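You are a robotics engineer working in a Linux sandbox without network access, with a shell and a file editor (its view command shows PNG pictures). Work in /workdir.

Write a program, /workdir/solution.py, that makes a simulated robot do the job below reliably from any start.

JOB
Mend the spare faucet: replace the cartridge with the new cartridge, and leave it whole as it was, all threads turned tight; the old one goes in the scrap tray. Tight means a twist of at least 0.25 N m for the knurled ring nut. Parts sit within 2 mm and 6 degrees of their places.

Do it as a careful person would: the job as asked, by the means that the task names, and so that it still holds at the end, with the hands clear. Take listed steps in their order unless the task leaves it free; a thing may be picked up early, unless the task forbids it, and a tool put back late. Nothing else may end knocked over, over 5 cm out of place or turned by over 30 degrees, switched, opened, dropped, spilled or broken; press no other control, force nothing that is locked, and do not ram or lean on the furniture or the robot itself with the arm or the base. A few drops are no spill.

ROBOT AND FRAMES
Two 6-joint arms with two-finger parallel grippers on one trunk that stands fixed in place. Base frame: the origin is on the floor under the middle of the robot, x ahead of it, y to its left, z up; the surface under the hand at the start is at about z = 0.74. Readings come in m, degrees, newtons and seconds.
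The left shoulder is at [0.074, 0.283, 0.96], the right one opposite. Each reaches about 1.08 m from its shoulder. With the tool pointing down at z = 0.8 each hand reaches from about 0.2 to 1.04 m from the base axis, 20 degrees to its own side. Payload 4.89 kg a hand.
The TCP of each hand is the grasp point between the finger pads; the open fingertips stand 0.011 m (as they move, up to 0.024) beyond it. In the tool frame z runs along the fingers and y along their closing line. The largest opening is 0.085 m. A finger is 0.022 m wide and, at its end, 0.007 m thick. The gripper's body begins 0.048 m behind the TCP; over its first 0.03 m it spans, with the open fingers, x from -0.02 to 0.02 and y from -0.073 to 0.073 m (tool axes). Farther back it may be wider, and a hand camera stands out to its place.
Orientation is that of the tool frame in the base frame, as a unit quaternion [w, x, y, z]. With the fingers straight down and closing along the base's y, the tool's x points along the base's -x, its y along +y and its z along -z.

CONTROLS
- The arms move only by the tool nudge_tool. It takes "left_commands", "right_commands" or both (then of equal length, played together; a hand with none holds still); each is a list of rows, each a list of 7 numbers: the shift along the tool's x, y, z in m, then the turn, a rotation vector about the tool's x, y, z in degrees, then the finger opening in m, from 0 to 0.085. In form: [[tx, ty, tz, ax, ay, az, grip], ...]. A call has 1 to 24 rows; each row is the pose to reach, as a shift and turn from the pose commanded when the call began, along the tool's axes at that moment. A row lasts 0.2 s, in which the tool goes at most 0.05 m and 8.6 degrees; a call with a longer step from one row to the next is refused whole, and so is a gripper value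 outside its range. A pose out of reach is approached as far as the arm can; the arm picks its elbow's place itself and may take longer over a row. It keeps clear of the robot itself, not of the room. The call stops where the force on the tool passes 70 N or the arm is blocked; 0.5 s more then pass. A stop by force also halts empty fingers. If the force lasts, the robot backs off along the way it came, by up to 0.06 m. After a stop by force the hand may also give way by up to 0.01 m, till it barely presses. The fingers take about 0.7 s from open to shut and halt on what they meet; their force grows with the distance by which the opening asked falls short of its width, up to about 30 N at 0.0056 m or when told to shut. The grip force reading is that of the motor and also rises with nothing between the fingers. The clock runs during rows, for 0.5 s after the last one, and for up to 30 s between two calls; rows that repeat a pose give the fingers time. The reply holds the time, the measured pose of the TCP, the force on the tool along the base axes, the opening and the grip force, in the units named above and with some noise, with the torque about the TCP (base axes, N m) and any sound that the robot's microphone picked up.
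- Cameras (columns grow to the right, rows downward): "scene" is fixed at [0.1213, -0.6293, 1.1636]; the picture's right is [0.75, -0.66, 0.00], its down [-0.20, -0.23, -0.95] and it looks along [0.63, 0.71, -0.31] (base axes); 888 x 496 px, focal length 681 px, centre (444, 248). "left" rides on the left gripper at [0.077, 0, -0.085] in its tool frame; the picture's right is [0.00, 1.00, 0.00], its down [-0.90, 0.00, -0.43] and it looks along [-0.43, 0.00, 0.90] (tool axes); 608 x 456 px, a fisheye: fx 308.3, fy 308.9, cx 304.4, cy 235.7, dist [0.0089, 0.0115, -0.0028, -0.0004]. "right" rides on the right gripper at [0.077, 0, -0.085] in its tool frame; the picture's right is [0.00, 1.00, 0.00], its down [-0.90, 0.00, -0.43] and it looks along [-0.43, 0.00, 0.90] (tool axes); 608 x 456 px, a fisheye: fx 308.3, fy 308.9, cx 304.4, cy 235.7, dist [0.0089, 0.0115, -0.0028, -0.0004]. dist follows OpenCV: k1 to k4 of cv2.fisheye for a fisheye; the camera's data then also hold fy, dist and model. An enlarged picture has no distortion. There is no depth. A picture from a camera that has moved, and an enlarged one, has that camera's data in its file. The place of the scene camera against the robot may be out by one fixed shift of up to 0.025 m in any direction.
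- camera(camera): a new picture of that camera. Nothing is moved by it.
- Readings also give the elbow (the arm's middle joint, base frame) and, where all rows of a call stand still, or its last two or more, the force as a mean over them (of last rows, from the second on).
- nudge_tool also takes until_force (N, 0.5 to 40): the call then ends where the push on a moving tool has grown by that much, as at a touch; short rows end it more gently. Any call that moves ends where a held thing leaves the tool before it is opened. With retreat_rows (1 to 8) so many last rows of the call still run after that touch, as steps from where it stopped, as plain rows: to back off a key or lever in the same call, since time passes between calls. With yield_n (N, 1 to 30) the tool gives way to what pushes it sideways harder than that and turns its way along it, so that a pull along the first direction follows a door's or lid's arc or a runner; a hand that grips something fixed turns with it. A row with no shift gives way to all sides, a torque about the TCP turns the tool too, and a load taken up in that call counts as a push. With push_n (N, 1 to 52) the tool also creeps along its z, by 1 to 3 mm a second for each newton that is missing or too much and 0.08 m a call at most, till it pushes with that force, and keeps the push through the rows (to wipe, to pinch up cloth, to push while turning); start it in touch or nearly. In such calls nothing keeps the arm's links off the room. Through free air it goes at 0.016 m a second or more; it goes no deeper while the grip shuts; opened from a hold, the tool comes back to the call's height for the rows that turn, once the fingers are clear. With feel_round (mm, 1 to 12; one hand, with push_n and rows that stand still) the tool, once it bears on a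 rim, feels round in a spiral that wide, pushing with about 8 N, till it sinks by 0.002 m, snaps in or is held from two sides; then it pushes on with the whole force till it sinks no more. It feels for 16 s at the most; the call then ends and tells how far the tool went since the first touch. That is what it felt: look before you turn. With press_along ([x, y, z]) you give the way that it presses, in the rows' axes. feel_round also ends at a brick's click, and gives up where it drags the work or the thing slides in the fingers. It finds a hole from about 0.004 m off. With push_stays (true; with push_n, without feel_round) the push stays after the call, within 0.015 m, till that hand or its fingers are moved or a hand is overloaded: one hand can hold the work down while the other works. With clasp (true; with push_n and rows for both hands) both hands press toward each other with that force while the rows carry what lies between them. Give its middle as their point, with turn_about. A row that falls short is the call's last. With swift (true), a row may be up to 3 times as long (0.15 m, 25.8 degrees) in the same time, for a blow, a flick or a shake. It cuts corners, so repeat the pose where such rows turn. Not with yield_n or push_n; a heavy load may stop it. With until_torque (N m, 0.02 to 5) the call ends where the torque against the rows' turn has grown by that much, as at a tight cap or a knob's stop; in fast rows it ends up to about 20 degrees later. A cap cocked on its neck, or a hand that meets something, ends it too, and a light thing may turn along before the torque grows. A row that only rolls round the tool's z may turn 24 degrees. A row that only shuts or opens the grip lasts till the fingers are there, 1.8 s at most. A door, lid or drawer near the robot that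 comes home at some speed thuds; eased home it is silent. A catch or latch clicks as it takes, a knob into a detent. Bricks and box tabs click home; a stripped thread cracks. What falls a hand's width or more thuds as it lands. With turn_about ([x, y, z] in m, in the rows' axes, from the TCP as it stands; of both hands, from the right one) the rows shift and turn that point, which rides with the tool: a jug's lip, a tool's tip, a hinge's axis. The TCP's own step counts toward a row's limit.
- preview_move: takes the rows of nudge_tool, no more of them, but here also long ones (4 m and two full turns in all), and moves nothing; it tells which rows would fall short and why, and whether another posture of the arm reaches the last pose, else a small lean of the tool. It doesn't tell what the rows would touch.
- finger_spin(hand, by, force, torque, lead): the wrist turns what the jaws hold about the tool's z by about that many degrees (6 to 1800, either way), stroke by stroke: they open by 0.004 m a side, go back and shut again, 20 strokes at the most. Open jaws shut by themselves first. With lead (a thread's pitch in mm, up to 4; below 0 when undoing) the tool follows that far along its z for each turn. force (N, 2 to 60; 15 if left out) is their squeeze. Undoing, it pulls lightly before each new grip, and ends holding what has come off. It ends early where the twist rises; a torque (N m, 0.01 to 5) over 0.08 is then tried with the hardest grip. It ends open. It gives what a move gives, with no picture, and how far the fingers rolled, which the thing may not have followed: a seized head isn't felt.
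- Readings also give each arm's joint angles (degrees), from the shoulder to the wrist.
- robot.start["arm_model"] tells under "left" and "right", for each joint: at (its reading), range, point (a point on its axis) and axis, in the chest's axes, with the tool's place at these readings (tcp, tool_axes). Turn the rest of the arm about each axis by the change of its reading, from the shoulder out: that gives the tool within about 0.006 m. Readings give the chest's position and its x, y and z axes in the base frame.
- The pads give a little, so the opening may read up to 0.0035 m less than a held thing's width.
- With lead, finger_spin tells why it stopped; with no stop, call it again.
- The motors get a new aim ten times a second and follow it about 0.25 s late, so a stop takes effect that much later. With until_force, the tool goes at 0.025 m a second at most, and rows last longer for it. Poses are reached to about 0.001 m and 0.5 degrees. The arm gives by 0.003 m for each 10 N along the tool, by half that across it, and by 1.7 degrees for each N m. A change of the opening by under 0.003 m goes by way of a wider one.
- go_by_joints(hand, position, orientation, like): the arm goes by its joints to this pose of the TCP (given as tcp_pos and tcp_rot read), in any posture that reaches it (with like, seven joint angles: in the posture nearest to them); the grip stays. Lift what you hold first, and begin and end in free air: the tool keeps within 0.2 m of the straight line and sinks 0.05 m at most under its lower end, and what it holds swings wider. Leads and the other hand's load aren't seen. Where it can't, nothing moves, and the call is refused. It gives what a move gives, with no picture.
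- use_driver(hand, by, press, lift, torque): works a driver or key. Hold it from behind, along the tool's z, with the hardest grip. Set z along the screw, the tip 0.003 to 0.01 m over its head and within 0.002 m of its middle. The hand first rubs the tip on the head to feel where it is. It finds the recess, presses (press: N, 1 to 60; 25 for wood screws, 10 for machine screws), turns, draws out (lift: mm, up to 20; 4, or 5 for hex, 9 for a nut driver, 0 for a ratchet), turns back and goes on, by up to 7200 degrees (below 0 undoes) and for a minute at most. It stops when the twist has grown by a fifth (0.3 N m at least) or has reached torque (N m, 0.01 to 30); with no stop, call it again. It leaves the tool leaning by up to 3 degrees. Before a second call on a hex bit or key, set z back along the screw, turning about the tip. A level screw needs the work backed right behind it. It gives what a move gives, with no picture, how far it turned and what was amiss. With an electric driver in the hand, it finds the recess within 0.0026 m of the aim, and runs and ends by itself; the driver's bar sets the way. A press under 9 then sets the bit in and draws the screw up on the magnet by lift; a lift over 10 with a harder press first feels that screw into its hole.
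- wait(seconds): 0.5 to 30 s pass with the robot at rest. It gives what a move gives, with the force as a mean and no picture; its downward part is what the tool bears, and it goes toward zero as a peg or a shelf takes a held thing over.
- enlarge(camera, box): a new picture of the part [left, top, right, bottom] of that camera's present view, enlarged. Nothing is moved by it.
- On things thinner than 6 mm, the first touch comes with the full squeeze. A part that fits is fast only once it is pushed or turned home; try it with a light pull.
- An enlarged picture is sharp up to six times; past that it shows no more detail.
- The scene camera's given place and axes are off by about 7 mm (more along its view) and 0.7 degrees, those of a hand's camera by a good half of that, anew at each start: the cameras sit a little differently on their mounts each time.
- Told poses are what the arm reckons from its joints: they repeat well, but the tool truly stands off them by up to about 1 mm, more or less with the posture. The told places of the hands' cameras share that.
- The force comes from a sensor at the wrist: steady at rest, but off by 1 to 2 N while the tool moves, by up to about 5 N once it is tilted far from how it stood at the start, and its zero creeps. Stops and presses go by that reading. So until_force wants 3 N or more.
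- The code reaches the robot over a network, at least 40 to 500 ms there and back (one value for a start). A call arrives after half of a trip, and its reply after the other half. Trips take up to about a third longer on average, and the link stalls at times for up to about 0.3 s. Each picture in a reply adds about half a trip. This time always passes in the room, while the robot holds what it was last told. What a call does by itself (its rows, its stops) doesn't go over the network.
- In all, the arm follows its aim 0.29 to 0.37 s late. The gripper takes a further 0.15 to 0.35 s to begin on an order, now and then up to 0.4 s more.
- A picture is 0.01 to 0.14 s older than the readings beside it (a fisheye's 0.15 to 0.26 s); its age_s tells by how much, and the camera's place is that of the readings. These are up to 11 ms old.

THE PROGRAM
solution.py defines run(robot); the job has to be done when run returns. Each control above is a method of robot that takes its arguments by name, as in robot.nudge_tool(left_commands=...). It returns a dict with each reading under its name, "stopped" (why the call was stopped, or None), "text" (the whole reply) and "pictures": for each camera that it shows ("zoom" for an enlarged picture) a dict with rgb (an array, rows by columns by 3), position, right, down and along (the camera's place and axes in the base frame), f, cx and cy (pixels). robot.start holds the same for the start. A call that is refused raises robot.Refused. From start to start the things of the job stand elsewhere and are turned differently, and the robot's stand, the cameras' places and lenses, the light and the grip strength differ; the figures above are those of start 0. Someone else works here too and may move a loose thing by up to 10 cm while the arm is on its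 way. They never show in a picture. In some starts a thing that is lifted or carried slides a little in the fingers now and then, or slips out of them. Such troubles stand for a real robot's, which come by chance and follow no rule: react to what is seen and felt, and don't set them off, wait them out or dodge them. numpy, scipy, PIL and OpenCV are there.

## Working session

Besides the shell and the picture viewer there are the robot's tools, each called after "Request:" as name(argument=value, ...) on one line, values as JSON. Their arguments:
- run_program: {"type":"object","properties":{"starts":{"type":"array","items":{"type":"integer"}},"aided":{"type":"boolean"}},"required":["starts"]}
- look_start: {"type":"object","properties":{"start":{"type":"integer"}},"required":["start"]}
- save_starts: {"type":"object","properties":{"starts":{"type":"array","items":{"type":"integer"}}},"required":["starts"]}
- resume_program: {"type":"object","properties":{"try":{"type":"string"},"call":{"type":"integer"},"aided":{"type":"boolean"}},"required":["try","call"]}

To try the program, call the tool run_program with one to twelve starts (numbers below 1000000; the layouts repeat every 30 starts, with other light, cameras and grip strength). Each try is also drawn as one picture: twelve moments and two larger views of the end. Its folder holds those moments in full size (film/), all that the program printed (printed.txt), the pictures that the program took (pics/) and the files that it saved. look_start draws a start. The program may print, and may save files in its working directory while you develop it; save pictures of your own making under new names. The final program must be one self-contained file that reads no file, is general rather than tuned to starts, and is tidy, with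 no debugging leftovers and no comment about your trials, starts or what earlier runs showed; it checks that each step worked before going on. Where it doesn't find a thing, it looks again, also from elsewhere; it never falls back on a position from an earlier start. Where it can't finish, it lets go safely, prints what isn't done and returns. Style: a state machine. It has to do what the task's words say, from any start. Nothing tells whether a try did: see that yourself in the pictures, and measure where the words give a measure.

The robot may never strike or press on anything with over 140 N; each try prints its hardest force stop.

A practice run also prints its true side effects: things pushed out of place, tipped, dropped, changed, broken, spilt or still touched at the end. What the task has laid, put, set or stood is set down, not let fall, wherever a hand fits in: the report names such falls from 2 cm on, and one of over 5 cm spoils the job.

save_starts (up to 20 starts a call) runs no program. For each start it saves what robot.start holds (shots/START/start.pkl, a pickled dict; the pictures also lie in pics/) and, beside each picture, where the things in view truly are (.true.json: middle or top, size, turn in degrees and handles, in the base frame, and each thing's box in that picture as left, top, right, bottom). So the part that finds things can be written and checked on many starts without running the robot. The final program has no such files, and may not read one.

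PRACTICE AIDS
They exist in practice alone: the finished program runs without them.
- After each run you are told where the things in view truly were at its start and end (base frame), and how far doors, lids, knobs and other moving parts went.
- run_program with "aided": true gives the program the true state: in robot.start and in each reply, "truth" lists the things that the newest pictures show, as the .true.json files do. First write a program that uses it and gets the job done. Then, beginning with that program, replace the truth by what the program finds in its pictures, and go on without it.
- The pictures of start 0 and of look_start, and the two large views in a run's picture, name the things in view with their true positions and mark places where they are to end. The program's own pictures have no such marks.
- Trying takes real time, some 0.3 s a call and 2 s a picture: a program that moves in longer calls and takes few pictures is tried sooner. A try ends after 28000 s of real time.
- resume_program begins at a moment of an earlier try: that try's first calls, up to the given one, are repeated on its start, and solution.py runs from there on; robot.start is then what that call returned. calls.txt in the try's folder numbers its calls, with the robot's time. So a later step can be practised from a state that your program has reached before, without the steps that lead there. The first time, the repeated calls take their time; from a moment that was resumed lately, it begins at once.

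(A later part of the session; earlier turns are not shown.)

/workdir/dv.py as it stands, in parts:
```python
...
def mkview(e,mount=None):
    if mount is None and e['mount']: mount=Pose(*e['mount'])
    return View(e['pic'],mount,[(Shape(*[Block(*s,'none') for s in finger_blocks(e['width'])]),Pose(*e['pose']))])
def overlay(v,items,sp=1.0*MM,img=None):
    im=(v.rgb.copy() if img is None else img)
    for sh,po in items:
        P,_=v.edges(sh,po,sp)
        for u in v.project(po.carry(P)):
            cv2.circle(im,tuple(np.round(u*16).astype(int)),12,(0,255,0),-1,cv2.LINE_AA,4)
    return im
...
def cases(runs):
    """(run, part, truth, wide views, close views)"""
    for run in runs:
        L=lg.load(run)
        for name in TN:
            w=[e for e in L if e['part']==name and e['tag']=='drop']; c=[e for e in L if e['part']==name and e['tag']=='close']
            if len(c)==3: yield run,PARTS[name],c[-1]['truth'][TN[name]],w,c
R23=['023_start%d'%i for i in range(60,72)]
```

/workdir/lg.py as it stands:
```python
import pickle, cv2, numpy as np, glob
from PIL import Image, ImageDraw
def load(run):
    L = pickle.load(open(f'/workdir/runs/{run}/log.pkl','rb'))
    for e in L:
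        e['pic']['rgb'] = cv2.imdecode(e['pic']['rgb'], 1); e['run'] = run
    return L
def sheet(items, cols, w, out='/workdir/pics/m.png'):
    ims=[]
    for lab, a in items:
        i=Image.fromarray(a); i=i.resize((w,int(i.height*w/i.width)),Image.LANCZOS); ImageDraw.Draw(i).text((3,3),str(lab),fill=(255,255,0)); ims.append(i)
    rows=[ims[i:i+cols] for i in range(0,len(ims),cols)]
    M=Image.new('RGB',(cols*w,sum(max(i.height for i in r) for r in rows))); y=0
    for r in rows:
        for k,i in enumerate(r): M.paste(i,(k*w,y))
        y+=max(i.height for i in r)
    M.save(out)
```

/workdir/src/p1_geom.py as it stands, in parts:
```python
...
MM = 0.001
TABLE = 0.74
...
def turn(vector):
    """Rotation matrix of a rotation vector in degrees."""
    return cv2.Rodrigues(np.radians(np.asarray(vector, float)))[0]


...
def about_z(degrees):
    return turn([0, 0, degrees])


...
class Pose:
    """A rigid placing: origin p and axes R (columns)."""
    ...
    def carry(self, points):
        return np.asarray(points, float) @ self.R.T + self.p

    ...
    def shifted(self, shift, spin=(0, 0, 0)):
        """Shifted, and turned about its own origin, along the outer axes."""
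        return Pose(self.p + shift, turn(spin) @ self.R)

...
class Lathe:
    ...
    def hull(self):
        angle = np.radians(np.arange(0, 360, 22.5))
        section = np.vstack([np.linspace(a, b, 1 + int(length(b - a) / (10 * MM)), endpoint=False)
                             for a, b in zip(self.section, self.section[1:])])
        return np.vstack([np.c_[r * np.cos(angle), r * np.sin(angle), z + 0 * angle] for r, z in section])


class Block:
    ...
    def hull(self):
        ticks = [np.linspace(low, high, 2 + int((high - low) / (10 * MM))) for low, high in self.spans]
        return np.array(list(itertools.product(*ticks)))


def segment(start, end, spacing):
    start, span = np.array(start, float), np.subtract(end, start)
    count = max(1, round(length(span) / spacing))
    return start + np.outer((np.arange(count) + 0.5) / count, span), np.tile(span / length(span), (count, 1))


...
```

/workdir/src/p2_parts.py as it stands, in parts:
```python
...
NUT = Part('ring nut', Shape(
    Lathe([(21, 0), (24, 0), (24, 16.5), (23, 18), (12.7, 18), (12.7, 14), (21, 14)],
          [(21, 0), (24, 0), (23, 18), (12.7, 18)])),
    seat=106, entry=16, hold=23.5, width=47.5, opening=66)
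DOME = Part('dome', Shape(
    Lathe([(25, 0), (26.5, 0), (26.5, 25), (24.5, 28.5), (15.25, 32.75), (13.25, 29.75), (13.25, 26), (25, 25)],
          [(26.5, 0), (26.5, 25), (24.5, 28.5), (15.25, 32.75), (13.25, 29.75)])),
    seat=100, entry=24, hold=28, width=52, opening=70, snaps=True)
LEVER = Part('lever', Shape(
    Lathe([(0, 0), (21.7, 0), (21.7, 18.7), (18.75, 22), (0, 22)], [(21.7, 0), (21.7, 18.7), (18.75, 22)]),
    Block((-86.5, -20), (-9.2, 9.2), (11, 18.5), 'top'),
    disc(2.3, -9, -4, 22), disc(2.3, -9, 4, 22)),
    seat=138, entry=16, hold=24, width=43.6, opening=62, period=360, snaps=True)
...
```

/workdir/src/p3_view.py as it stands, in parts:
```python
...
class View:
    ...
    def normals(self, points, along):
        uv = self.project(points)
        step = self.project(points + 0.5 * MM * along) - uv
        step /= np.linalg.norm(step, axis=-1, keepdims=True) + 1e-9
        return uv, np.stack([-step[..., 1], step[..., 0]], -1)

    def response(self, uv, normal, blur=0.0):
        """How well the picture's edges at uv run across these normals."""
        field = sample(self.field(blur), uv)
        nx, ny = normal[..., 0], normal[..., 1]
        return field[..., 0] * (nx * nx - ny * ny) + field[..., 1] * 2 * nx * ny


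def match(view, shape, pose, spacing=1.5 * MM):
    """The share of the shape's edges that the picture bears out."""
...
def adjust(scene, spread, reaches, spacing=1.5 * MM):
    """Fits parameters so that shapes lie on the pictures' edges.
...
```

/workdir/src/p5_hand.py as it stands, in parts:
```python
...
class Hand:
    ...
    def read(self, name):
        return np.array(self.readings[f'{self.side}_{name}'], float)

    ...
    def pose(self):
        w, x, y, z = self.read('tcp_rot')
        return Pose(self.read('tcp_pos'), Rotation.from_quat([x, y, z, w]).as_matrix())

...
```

View /workdir/pics/m.png

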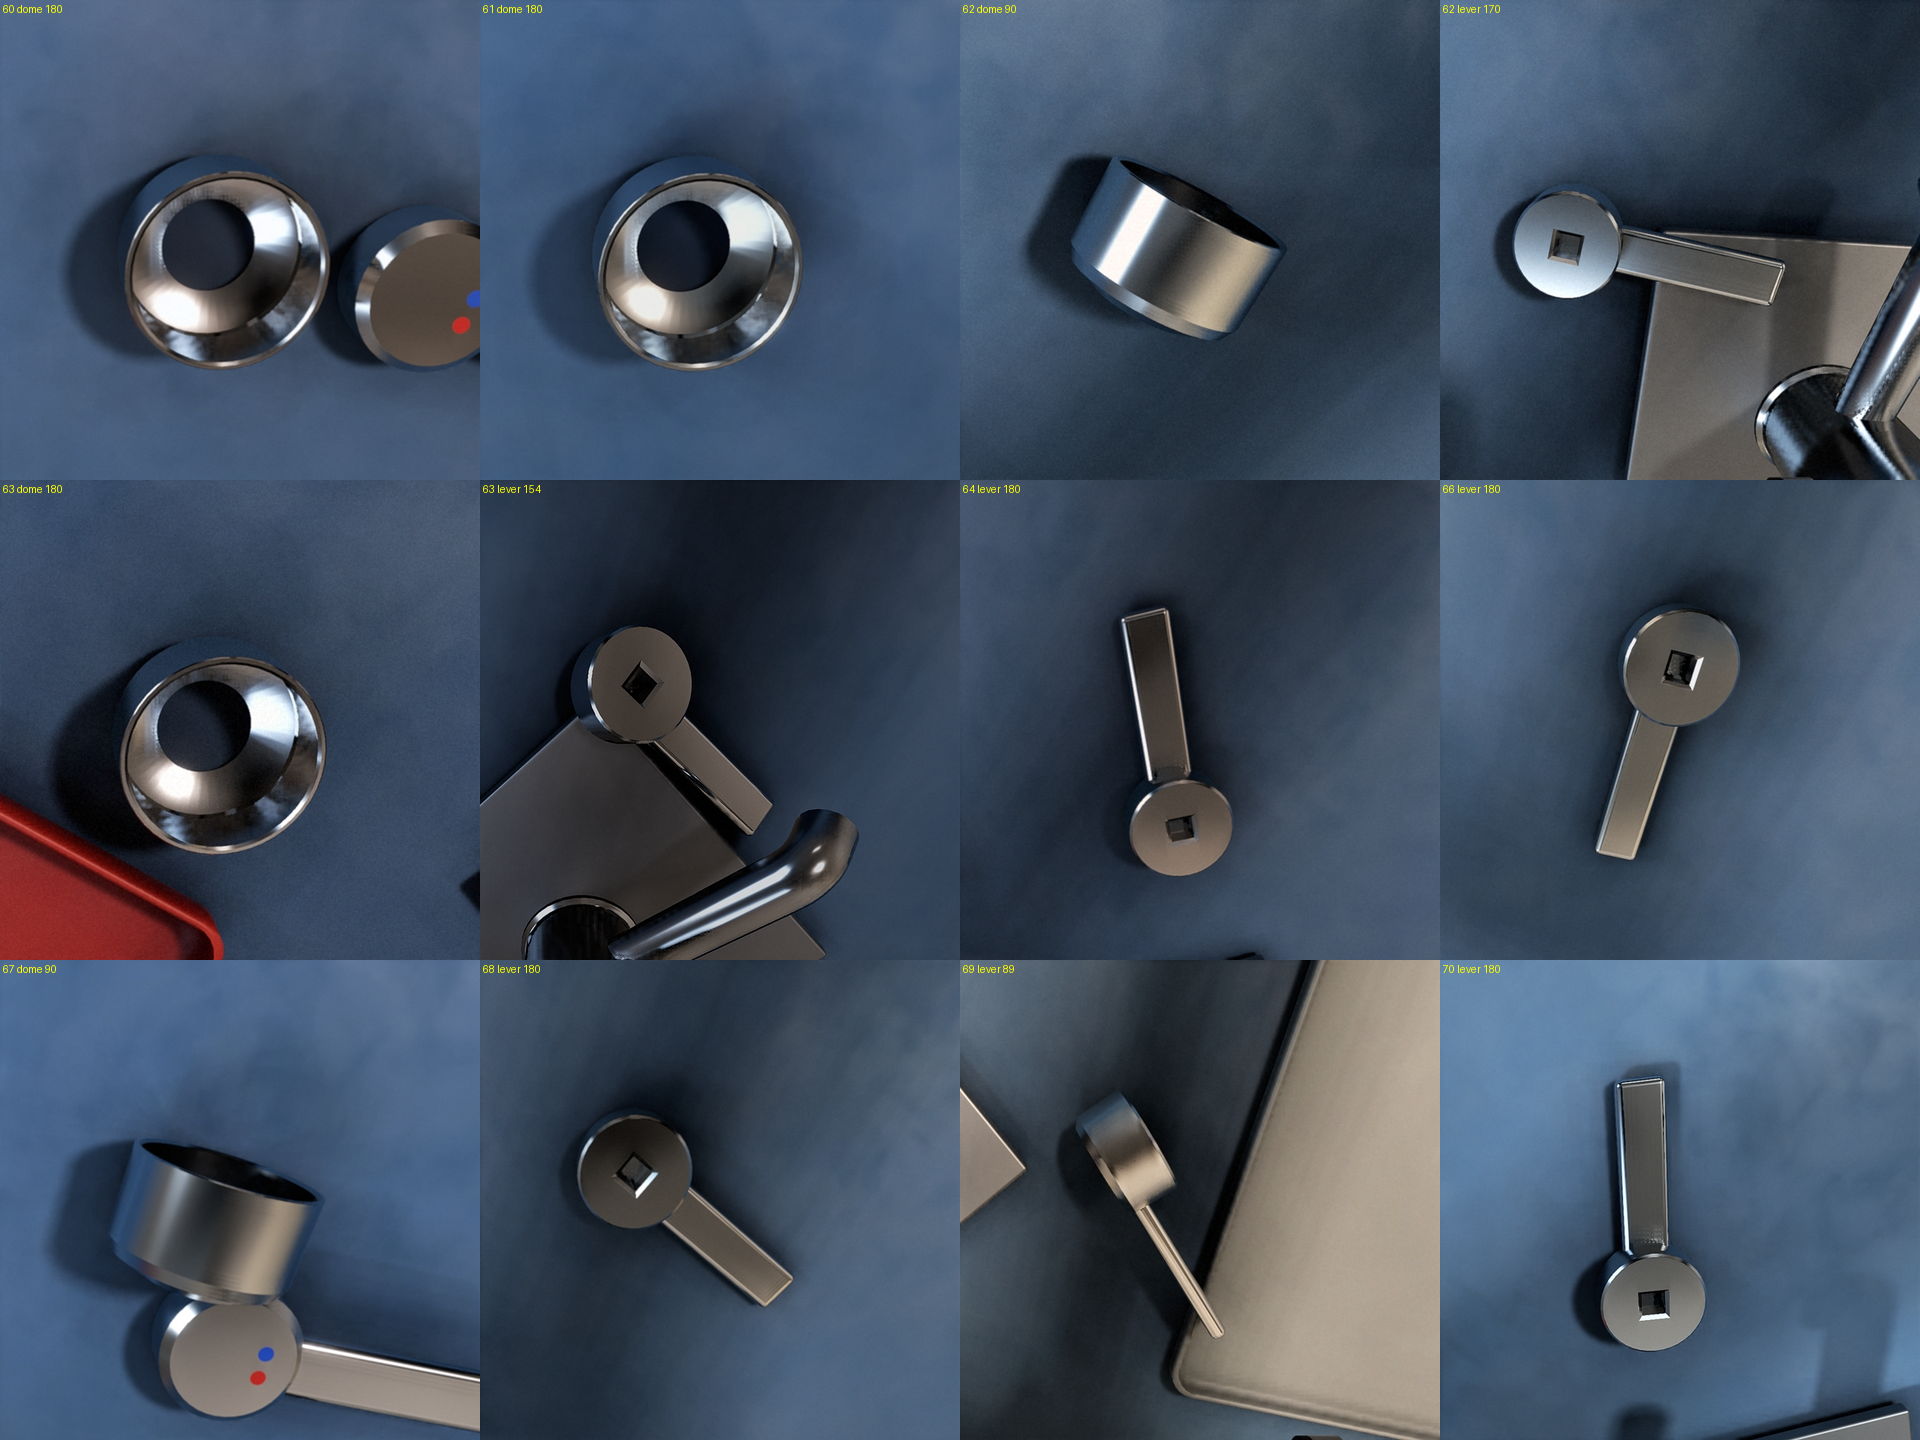

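```bash
cd /workdir && cat > u1.py <<'E'
exec(open('/workdir/dv.py').read())
def settleN(views, shape, pose, spread, reaches=(3,2.0,1.2,0.7,0.7)):
    free=np.flatnonzero(spread); units=np.array([MM]*3+[1]*3)
    def posed(x):
        c=np.zeros(6); c[free]=x; return pose.shifted(c[:3],c[3:])
    return posed(adjust(lambda x:[(v,v.camera,shape,posed(x)) for v in views],(units*spread)[free],np.array(reaches)*MM))
def profile(views,pose,rs,zs,shape=None):
    # mean response of a ring at (r,z)
    a=np.radians(np.arange(0,360,4)); out=np.zeros((len(zs),len(rs)))
    for i,z in enumerate(zs):
        for j,r in enumerate(rs):
            P=np.c_[r*np.cos(a),r*np.sin(a),z+0*a]*MM; A=np.c_[-np.sin(a),np.cos(a),0*a]
            for v in views:
                uv,n=v.normals(pose.carry(P),A@pose.R.T); out[i,j]+=np.clip(v.response(uv,n),0,1).mean()/len(views)
    return out
def peaks(M,rs,zs,k=8):
    from scipy.ndimage import maximum_filter
    I=np.argwhere((M==maximum_filter(M,5)))
    return sorted([(round(M[i,j],2),round(rs[j],2),round(zs[i],2)) for i,j in I],reverse=True)[:k]
C=list(cases(R23))
for part in (DOME,NUT,LEVER):
    rs=np.arange(10,28,0.2); zs=np.arange(-3,36,0.5); M=0;n=0; keep=[]
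    for run,p,t,w,c in C:
        if p is part and t['tilt']==180:
            V=[mkview(e) for e in c]; best=None
            for R in ([turn([180,0,0])] if p is not LEVER else [about_z(t['yaw']+s)@turn([180,0,0]) for s in (90,-90)]):
                mid=(p.shape.hull.max(0)+p.shape.hull.min(0))/2
                g=Pose(np.array(t['centre'])-R@mid,R); g.p[2]=TABLE+p.shape.hull[:,2].max()
                f=settleN(V,p.shape,g,[3,3,0,0,0,3*(p is LEVER)]); m=np.mean([match(v,p.shape,f) for v in V])
                if best is None or m>best[0]: best=m,f,g
            m,f,g=best
            print(run,p.name,round(m,2),((f.p-g.p)*1000).round(1)); M=M+profile(V,f,rs,zs); n+=1; keep.append((V,f))
    print(part.name,peaks(M/n,rs,zs))
    if part is LEVER:
        hs=np.arange(3,12,0.2); out=np.zeros((len(zs),len(hs)))
        for V,f in keep:
            for i,z in enumerate(zs):
                for j,h in enumerate(hs):
                    cs=np.array([[h,h,z],[-h,h,z],[-h,-h,z],[h,-h,z],[h,h,z]])*MM
                    P,A=(np.vstack(x) for x in zip(*[segment(a,b,1*MM) for a,b in zip(cs,cs[1:])]))
                    for v in V:
                        uv,nn=v.normals(f.carry(P),A@f.R.T); out[i,j]+=np.clip(v.response(uv,nn),0,1).mean()/3/len(keep)
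        print('socket',peaks(out,hs,zs,4)); out*=0
        for V,f in keep:
            for i,z in enumerate(zs):
                for j,h in enumerate(hs):
                    P,A=(np.vstack(x) for x in zip(*[segment(np.array([-80,s*h,z])*MM,np.array([-28,s*h,z])*MM,2*MM) for s in (-1,1)]))
                    for v in V:
                        uv,nn=v.normals(f.carry(P),A@f.R.T); out[i,j]+=np.clip(v.response(uv,nn),0,1).mean()/3/len(keep)
        print('handle',peaks(out,hs,zs,4))
# plate height
res=[]
for run in R23[:8]:
    L=lg.load(run); es=[e for e in L if e['mount'] is None and e['tag']=='grasp' and e['side']=='left'][:3]; nx=[e for e in L if e['mount'] and e['side']=='left'][0]
    V=[mkview(e,Pose(*nx['mount'])) for e in es]; f=Pose(*nx['faucet']); row=[]
    zs=np.arange(0,16,0.5); ds=np.arange(-4,4,0.2)
    for (a,b,n) in (((-85,-80),(-85,80),(-1,0)),((44.7,-80),(44.7,80),(1,0)),((-80,85),(40,85),(0,1)),((-80,-85),(40,-85),(0,-1))):
        out=np.zeros((len(zs),len(ds)))
        for i,z in enumerate(zs):
            for j,d in enumerate(ds):
                P,A=segment(np.r_[np.add(a,np.multiply(n,d)),z]*MM,np.r_[np.add(b,np.multiply(n,d)),z]*MM,4*MM)
                for v in V:
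                    uv,nn=v.normals(f.carry(P),A@f.R.T); out[i,j]+=np.clip(v.response(uv,nn),0,1).mean()/3
        row.append(out)
    res.append(row)
for k in range(4): print('plate',k,peaks(np.mean([r[k] for r in res],0),ds,zs,3))
E
python3 u1.py | sed 's/np.float64//g'
```

```text
023_start60 dome 0.86 [-1.4  0.5  0. ]
023_start61 dome 0.94 [-0.5 -0.5  0. ]
023_start63 dome 0.9 [ 1.5 -0.9  0. ]
023_start65 dome 0.93 [-1.3 -0.7  0. ]
023_start66 dome 0.91 [-0.8 -1.4  0. ]
023_start68 dome 0.92 [-0.5 -0.2  0. ]
dome [((0.84), (13.4), (30.5)), ((0.69), (24.4), (0.5)), ((0.68), (26.6), (0.0)), ((0.57), (25.2), (-3.0)), ((0.53), (24.8), (-1.5)), ((0.47), (25.8), (29.0)), ((0.44), (26.2), (27.0)), ((0.4), (24.4), (24.5))]
023_start61 ring nut 0.75 [-2.   0.5  0. ]
023_start62 ring nut 0.78 [-0.4 -1.3  0. ]
023_start63 ring nut 0.74 [-1.8 -0.3  0. ]
023_start66 ring nut 0.72 [-1.4  1.1  0. ]
023_start67 ring nut 0.73 [-1.6 -0.2  0. ]
ring nut [((0.6), (13.0), (15.0)), ((0.53), (13.6), (12.0)), ((0.51), (21.2), (0.5)), ((0.48), (24.0), (0.0)), ((0.48), (23.4), (-1.5)), ((0.48), (21.6), (-2.0)), ((0.38), (22.8), (1.0)), ((0.38), (20.6), (12.5))]
023_start64 lever 0.86 [ 0.  -0.7  0. ]
023_start66 lever 0.84 [-1.   1.4  0. ]
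023_start68 lever 0.88 [-1.4  0.7  0. ]
023_start70 lever 0.86 [-2.  -0.4  0. ]
lever [((0.7), (21.6), (0.5)), ((0.63), (20.8), (-1.5)), ((0.26), (25.2), (7.5)), ((0.23), (22.8), (14.0)), ((0.22), (22.0), (17.0)), ((0.21), (23.2), (17.5)), ((0.2), (20.2), (29.0)), ((0.19), (20.8), (25.5))]
socket [((0.58), (5.0), (1.0)), ((0.55), (6.4), (-1.5)), ((0.19), (7.4), (5.5)), ((0.17), (3.0), (15.0))]
handle [((0.9), (9.4), (17.0)), ((0.65), (8.8), (20.5)), ((0.6), (7.4), (15.5)), ((0.53), (7.6), (11.5))]
plate 0 [((0.61), (0.0), (9.0)), ((0.19), (3.8), (11.0)), ((0.02), (-2.8), (2.0))]
plate 1 [((0.67), (0.0), (9.0)), ((0.3), (3.4), (14.0)), ((0.05), (-4.0), (10.0))]
plate 2 [((0.8), (0.0), (8.5)), ((0.36), (3.8), (0.5)), ((0.34), (3.6), (11.5))]
plate 3 [((0.73), (0.2), (8.5)), ((0.45), (3.8), (0.0)), ((0.29), (3.8), (11.0))]
```

```bash
cd /workdir && cat > u2.py <<'E'
exec(open('/workdir/u1.py').read().split('C=list')[0])
C=list(cases(['023_start69']))
for run,p,t,w,c in C:
    if p is LEVER:
        V=[mkview(e) for e in c]; best=None
        mid=(p.shape.hull.max(0)+p.shape.hull.min(0))/2
        for s in (90,-90):
          for yaw in range(0,360,10):
            R=about_z(yaw)@turn([s,0,0]); g=Pose(np.array(t['centre'])-R@mid,R)
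            m=np.mean([match(v,p.shape,settleN(V[:1],p.shape,g,[3,3,0,0,0,4],(4,2))) for v in V[:1]])
            if best is None or m>best[0]: best=m,g
        f=settleN(V,p.shape,best[1],[3,3,3,5,5,5],(4,3,2,1.5,1,.7,.7)); print([match(v,p.shape,f) for v in V], f.p, f.R)
        hs=np.arange(-12,12,1.0); zs=np.arange(8,23,0.25)
        for x0,x1 in ((-45,-25),(-85,-65)):
            out=np.zeros(len(zs)); h=9.2*np.sign(f.R[2,1])
            for i,z in enumerate(zs):
                P,A=segment(np.array([x0,h,z])*MM,np.array([x1,h,z])*MM,2*MM)
                for v in V:
                    uv,nn=v.normals(f.carry(P),A@f.R.T); out[i]+=np.clip(v.response(uv,nn),0,1).mean()/3
            print([(z,round(o,1)) for z,o in zip(zs,out) if o>.45])
        lg.sheet([(k,v.rgb) for k,v in enumerate(V)]+[(k,overlay(v,[(p.shape,f)])) for k,v in enumerate(V)],3,640)
E
python3 u2.py | sed 's/np.float64//g'
```

```text
[0.8665836522518194, 0.7837448907875646, 0.7638392025272353] [0.7748 0.148  0.7607] [[-0.8391 -0.0116  0.5439]
 [-0.5437 -0.0149 -0.8391]
 [ 0.0178 -0.9998  0.0062]]
[((12.25), (0.6)), ((12.5), (0.9)), ((12.75), (1.0)), ((13.0), (0.9)), ((13.25), (0.5)), ((14.25), (0.5)), ((14.5), (0.5)), ((14.75), (0.5)), ((15.0), (0.5)), ((15.25), (0.6)), ((15.5), (0.7)), ((15.75), (0.6)), ((18.0), (0.5)), ((18.25), (0.8)), ((18.5), (1.0)), ((18.75), (1.0)), ((19.0), (0.8)), ((19.25), (0.5))]
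[((12.0), (0.6)), ((12.25), (0.9)), ((12.5), (0.9)), ((12.75), (0.8)), ((13.5), (0.5)), ((13.75), (0.7)), ((14.0), (0.5)), ((14.5), (0.6)), ((14.75), (0.7)), ((15.0), (0.7)), ((15.25), (0.5)), ((18.0), (0.8)), ((18.25), (1.0)), ((18.5), (0.9)), ((18.75), (0.8)), ((19.0), (0.5))]
```

View /workdir/pics/m.png

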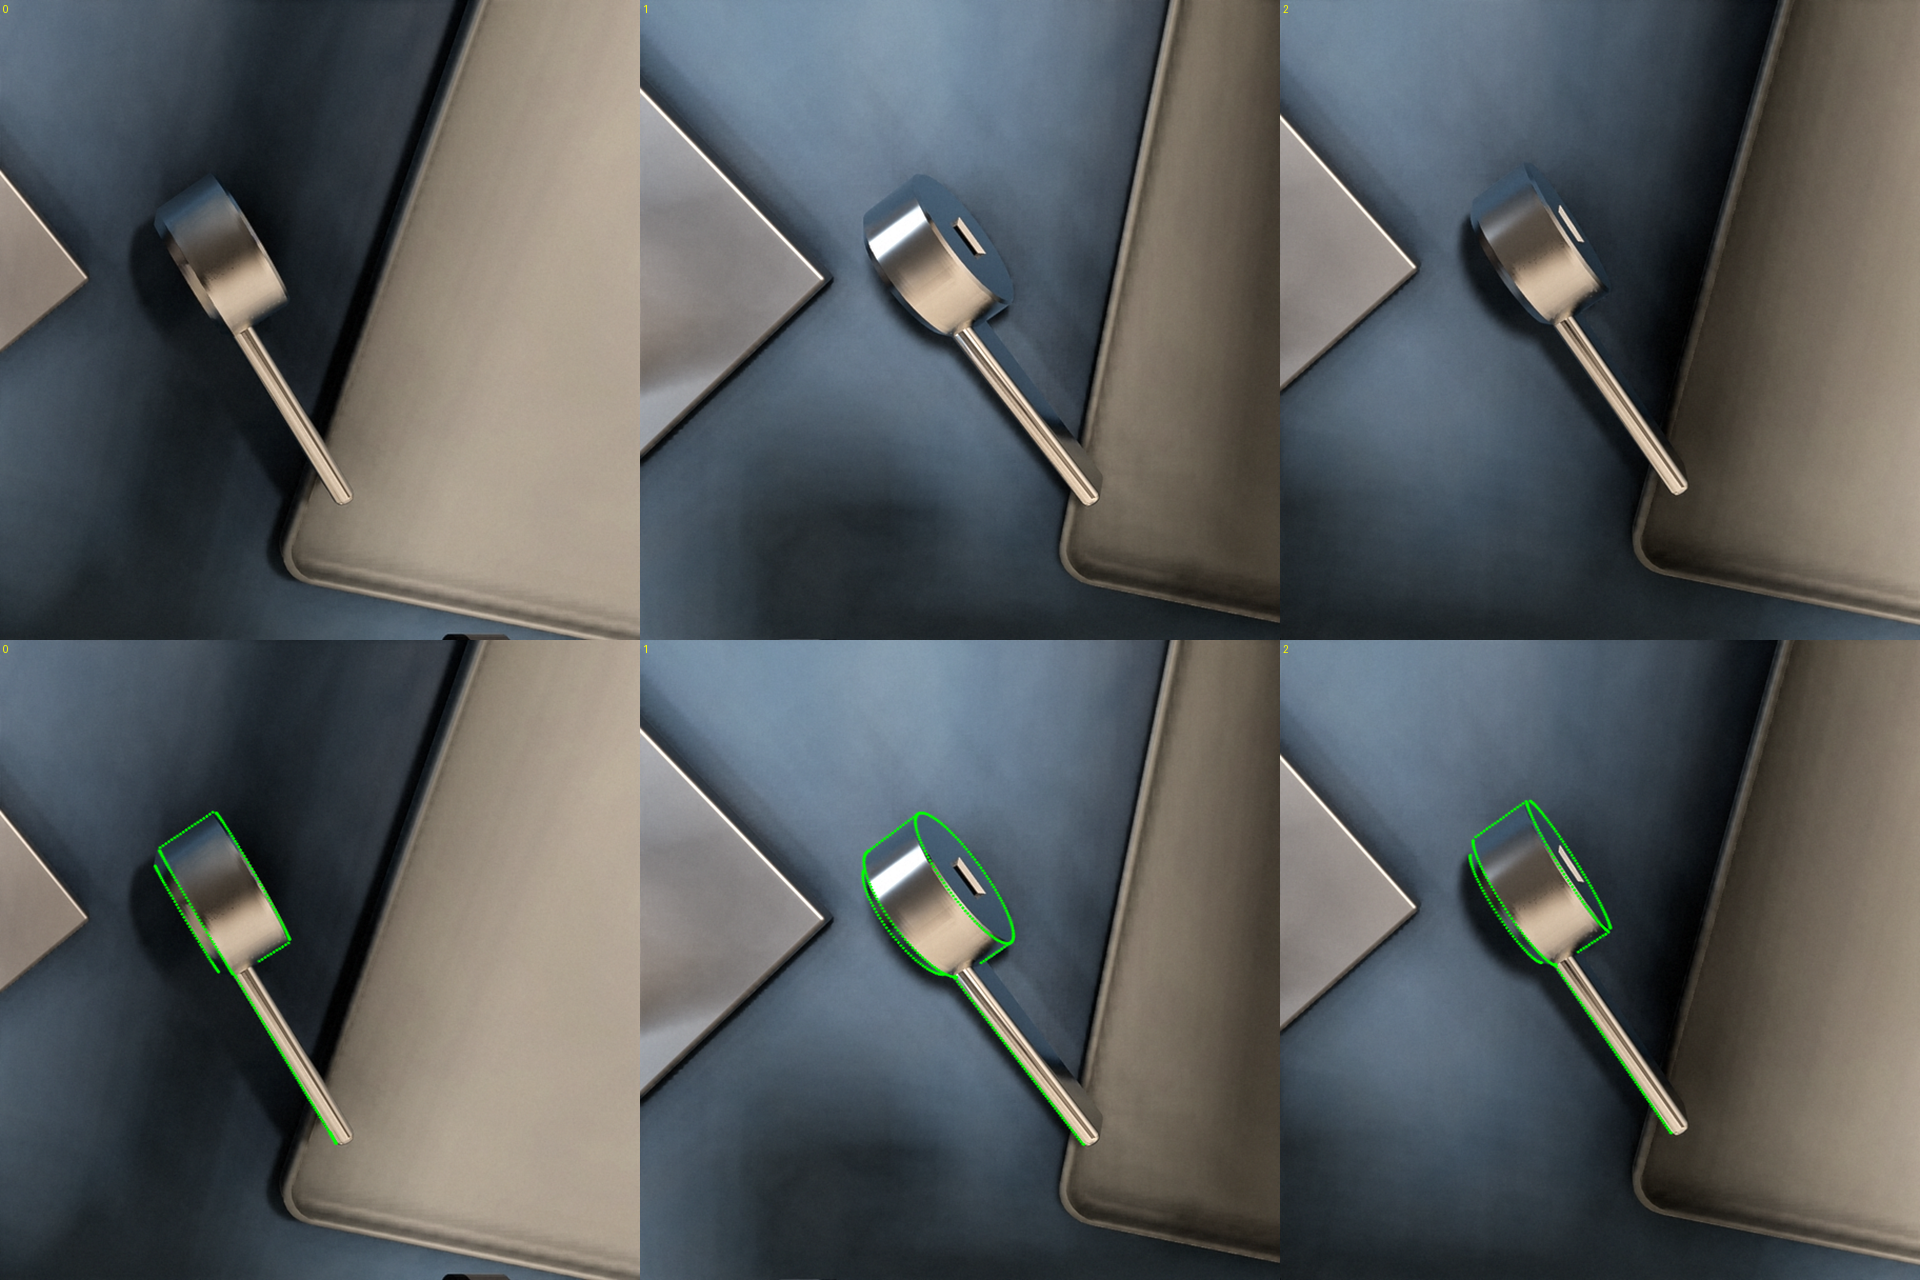

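```bash
cd /workdir && python3 - <<'E'
import glob,json,collections
for d in sorted(glob.glob('shots/*'),key=lambda s:int(s.split('/')[1])):
    T={}
    for f in glob.glob(d+'/**/*.true.json',recursive=True):
        j=json.load(open(f)); j=j if isinstance(j,list) else j.get('things',j)
        for t in j:
            if 'centre' in t: T[t['name']]=t
    l=T.get('spare faucet leaflet'); f=T.get('spare faucet'); p=T.get('parts tray'); s=T.get('scrap tray')
    print(d[6:], f['centre'][:2], f['yaw'], '| L', l and (l['centre'],l['size'],l['yaw'],l['tilt']), '| P',p and (p['centre'][:2],p['size']), s and s['size'])
print(T.keys())
E
python3 -c "
import lg
it=[]
for r in ('023_start62','023_start63','023_start69'):
    L=lg.load(r); it.append((r,L[0]['pic']['rgb']))
from PIL import Image; import numpy as np
it+=[(r,np.array(Image.open(__import__('glob').glob(f'runs/{r}/film/*')[3]).convert('RGB'))) for r in ('023_start62','023_start63','023_start69')]
lg.sheet(it,3,640)"
```

```text
0 [0.723, 0.088] -62.0 | L None | P ([0.684, 0.366], [0.26, 0.33, 0.013]) [0.13, 0.11, 0.02]
1 [0.712, 0.016] -100.0 | L None | P None None
2 [0.555, 0.028] -94.0 | L ([0.873, -0.079, 0.873], [0.42, 0.193, 0.265], -94.0, 0) | P ([0.632, 0.349], [0.26, 0.33, 0.013]) [0.13, 0.11, 0.02]
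3 [0.645, 0.056] -137.0 | L None | P ([0.634, 0.41], [0.26, 0.33, 0.013]) [0.13, 0.11, 0.02]
4 [0.65, -0.022] -71.0 | L None | P None [0.13, 0.11, 0.02]
5 [0.607, 0.097] -83.0 | L None | P ([0.704, 0.471], [0.26, 0.33, 0.013]) None
6 [0.759, -0.029] -107.0 | L None | P None None
7 [0.631, 0.025] -42.0 | L None | P ([0.642, 0.449], [0.26, 0.33, 0.013]) [0.13, 0.11, 0.02]
8 [0.756, 0.089] -120.0 | L None | P None None
9 [0.775, -0.021] -51.0 | L None | P ([0.765, 0.329], [0.26, 0.33, 0.013]) None
10 [0.649, -0.095] -72.0 | L None | P None [0.13, 0.11, 0.02]
11 [0.721, 0.023] -79.0 | L None | P None [0.13, 0.11, 0.02]
12 [0.623, 0.052] -71.0 | L ([0.883, -0.041, 0.873], [0.42, 0.193, 0.265], -93.0, 0) | P ([0.703, 0.416], [0.26, 0.33, 0.013]) [0.13, 0.11, 0.02]
13 [0.736, 0.021] -91.0 | L None | P None [0.13, 0.11, 0.02]
14 [0.679, 0.096] -109.0 | L None | P None [0.13, 0.11, 0.02]
15 [0.632, 0.171] -102.0 | L ([0.901, -0.034, 0.873], [0.42, 0.193, 0.265], -95.0, 0) | P None [0.13, 0.11, 0.02]
16 [0.588, -0.052] -110.0 | L None | P ([0.703, 0.301], [0.26, 0.33, 0.013]) None
17 [0.603, -0.025] -31.0 | L ([0.929, -0.06, 0.873], [0.42, 0.193, 0.265], -92.0, 0) | P ([0.683, 0.33], [0.26, 0.33, 0.013]) [0.13, 0.11, 0.02]
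18 [0.74, -0.025] -90.0 | L ([0.968, 0.011, 0.873], [0.42, 0.193, 0.265], -87.0, 0) | P ([0.791, 0.403], [0.26, 0.33, 0.013]) [0.13, 0.11, 0.02]
19 [0.676, 0.042] -150.0 | L ([0.965, -0.047, 0.873], [0.42, 0.193, 0.265], -90.0, 0) | P ([0.757, 0.416], [0.26, 0.33, 0.013]) [0.13, 0.11, 0.02]
dict_keys(['spare faucet', 'new cartridge', 'faucet dome', 'faucet lever', 'cartridge', 'scrap tray', 'parts tray', 'spare faucet leaflet'])
```

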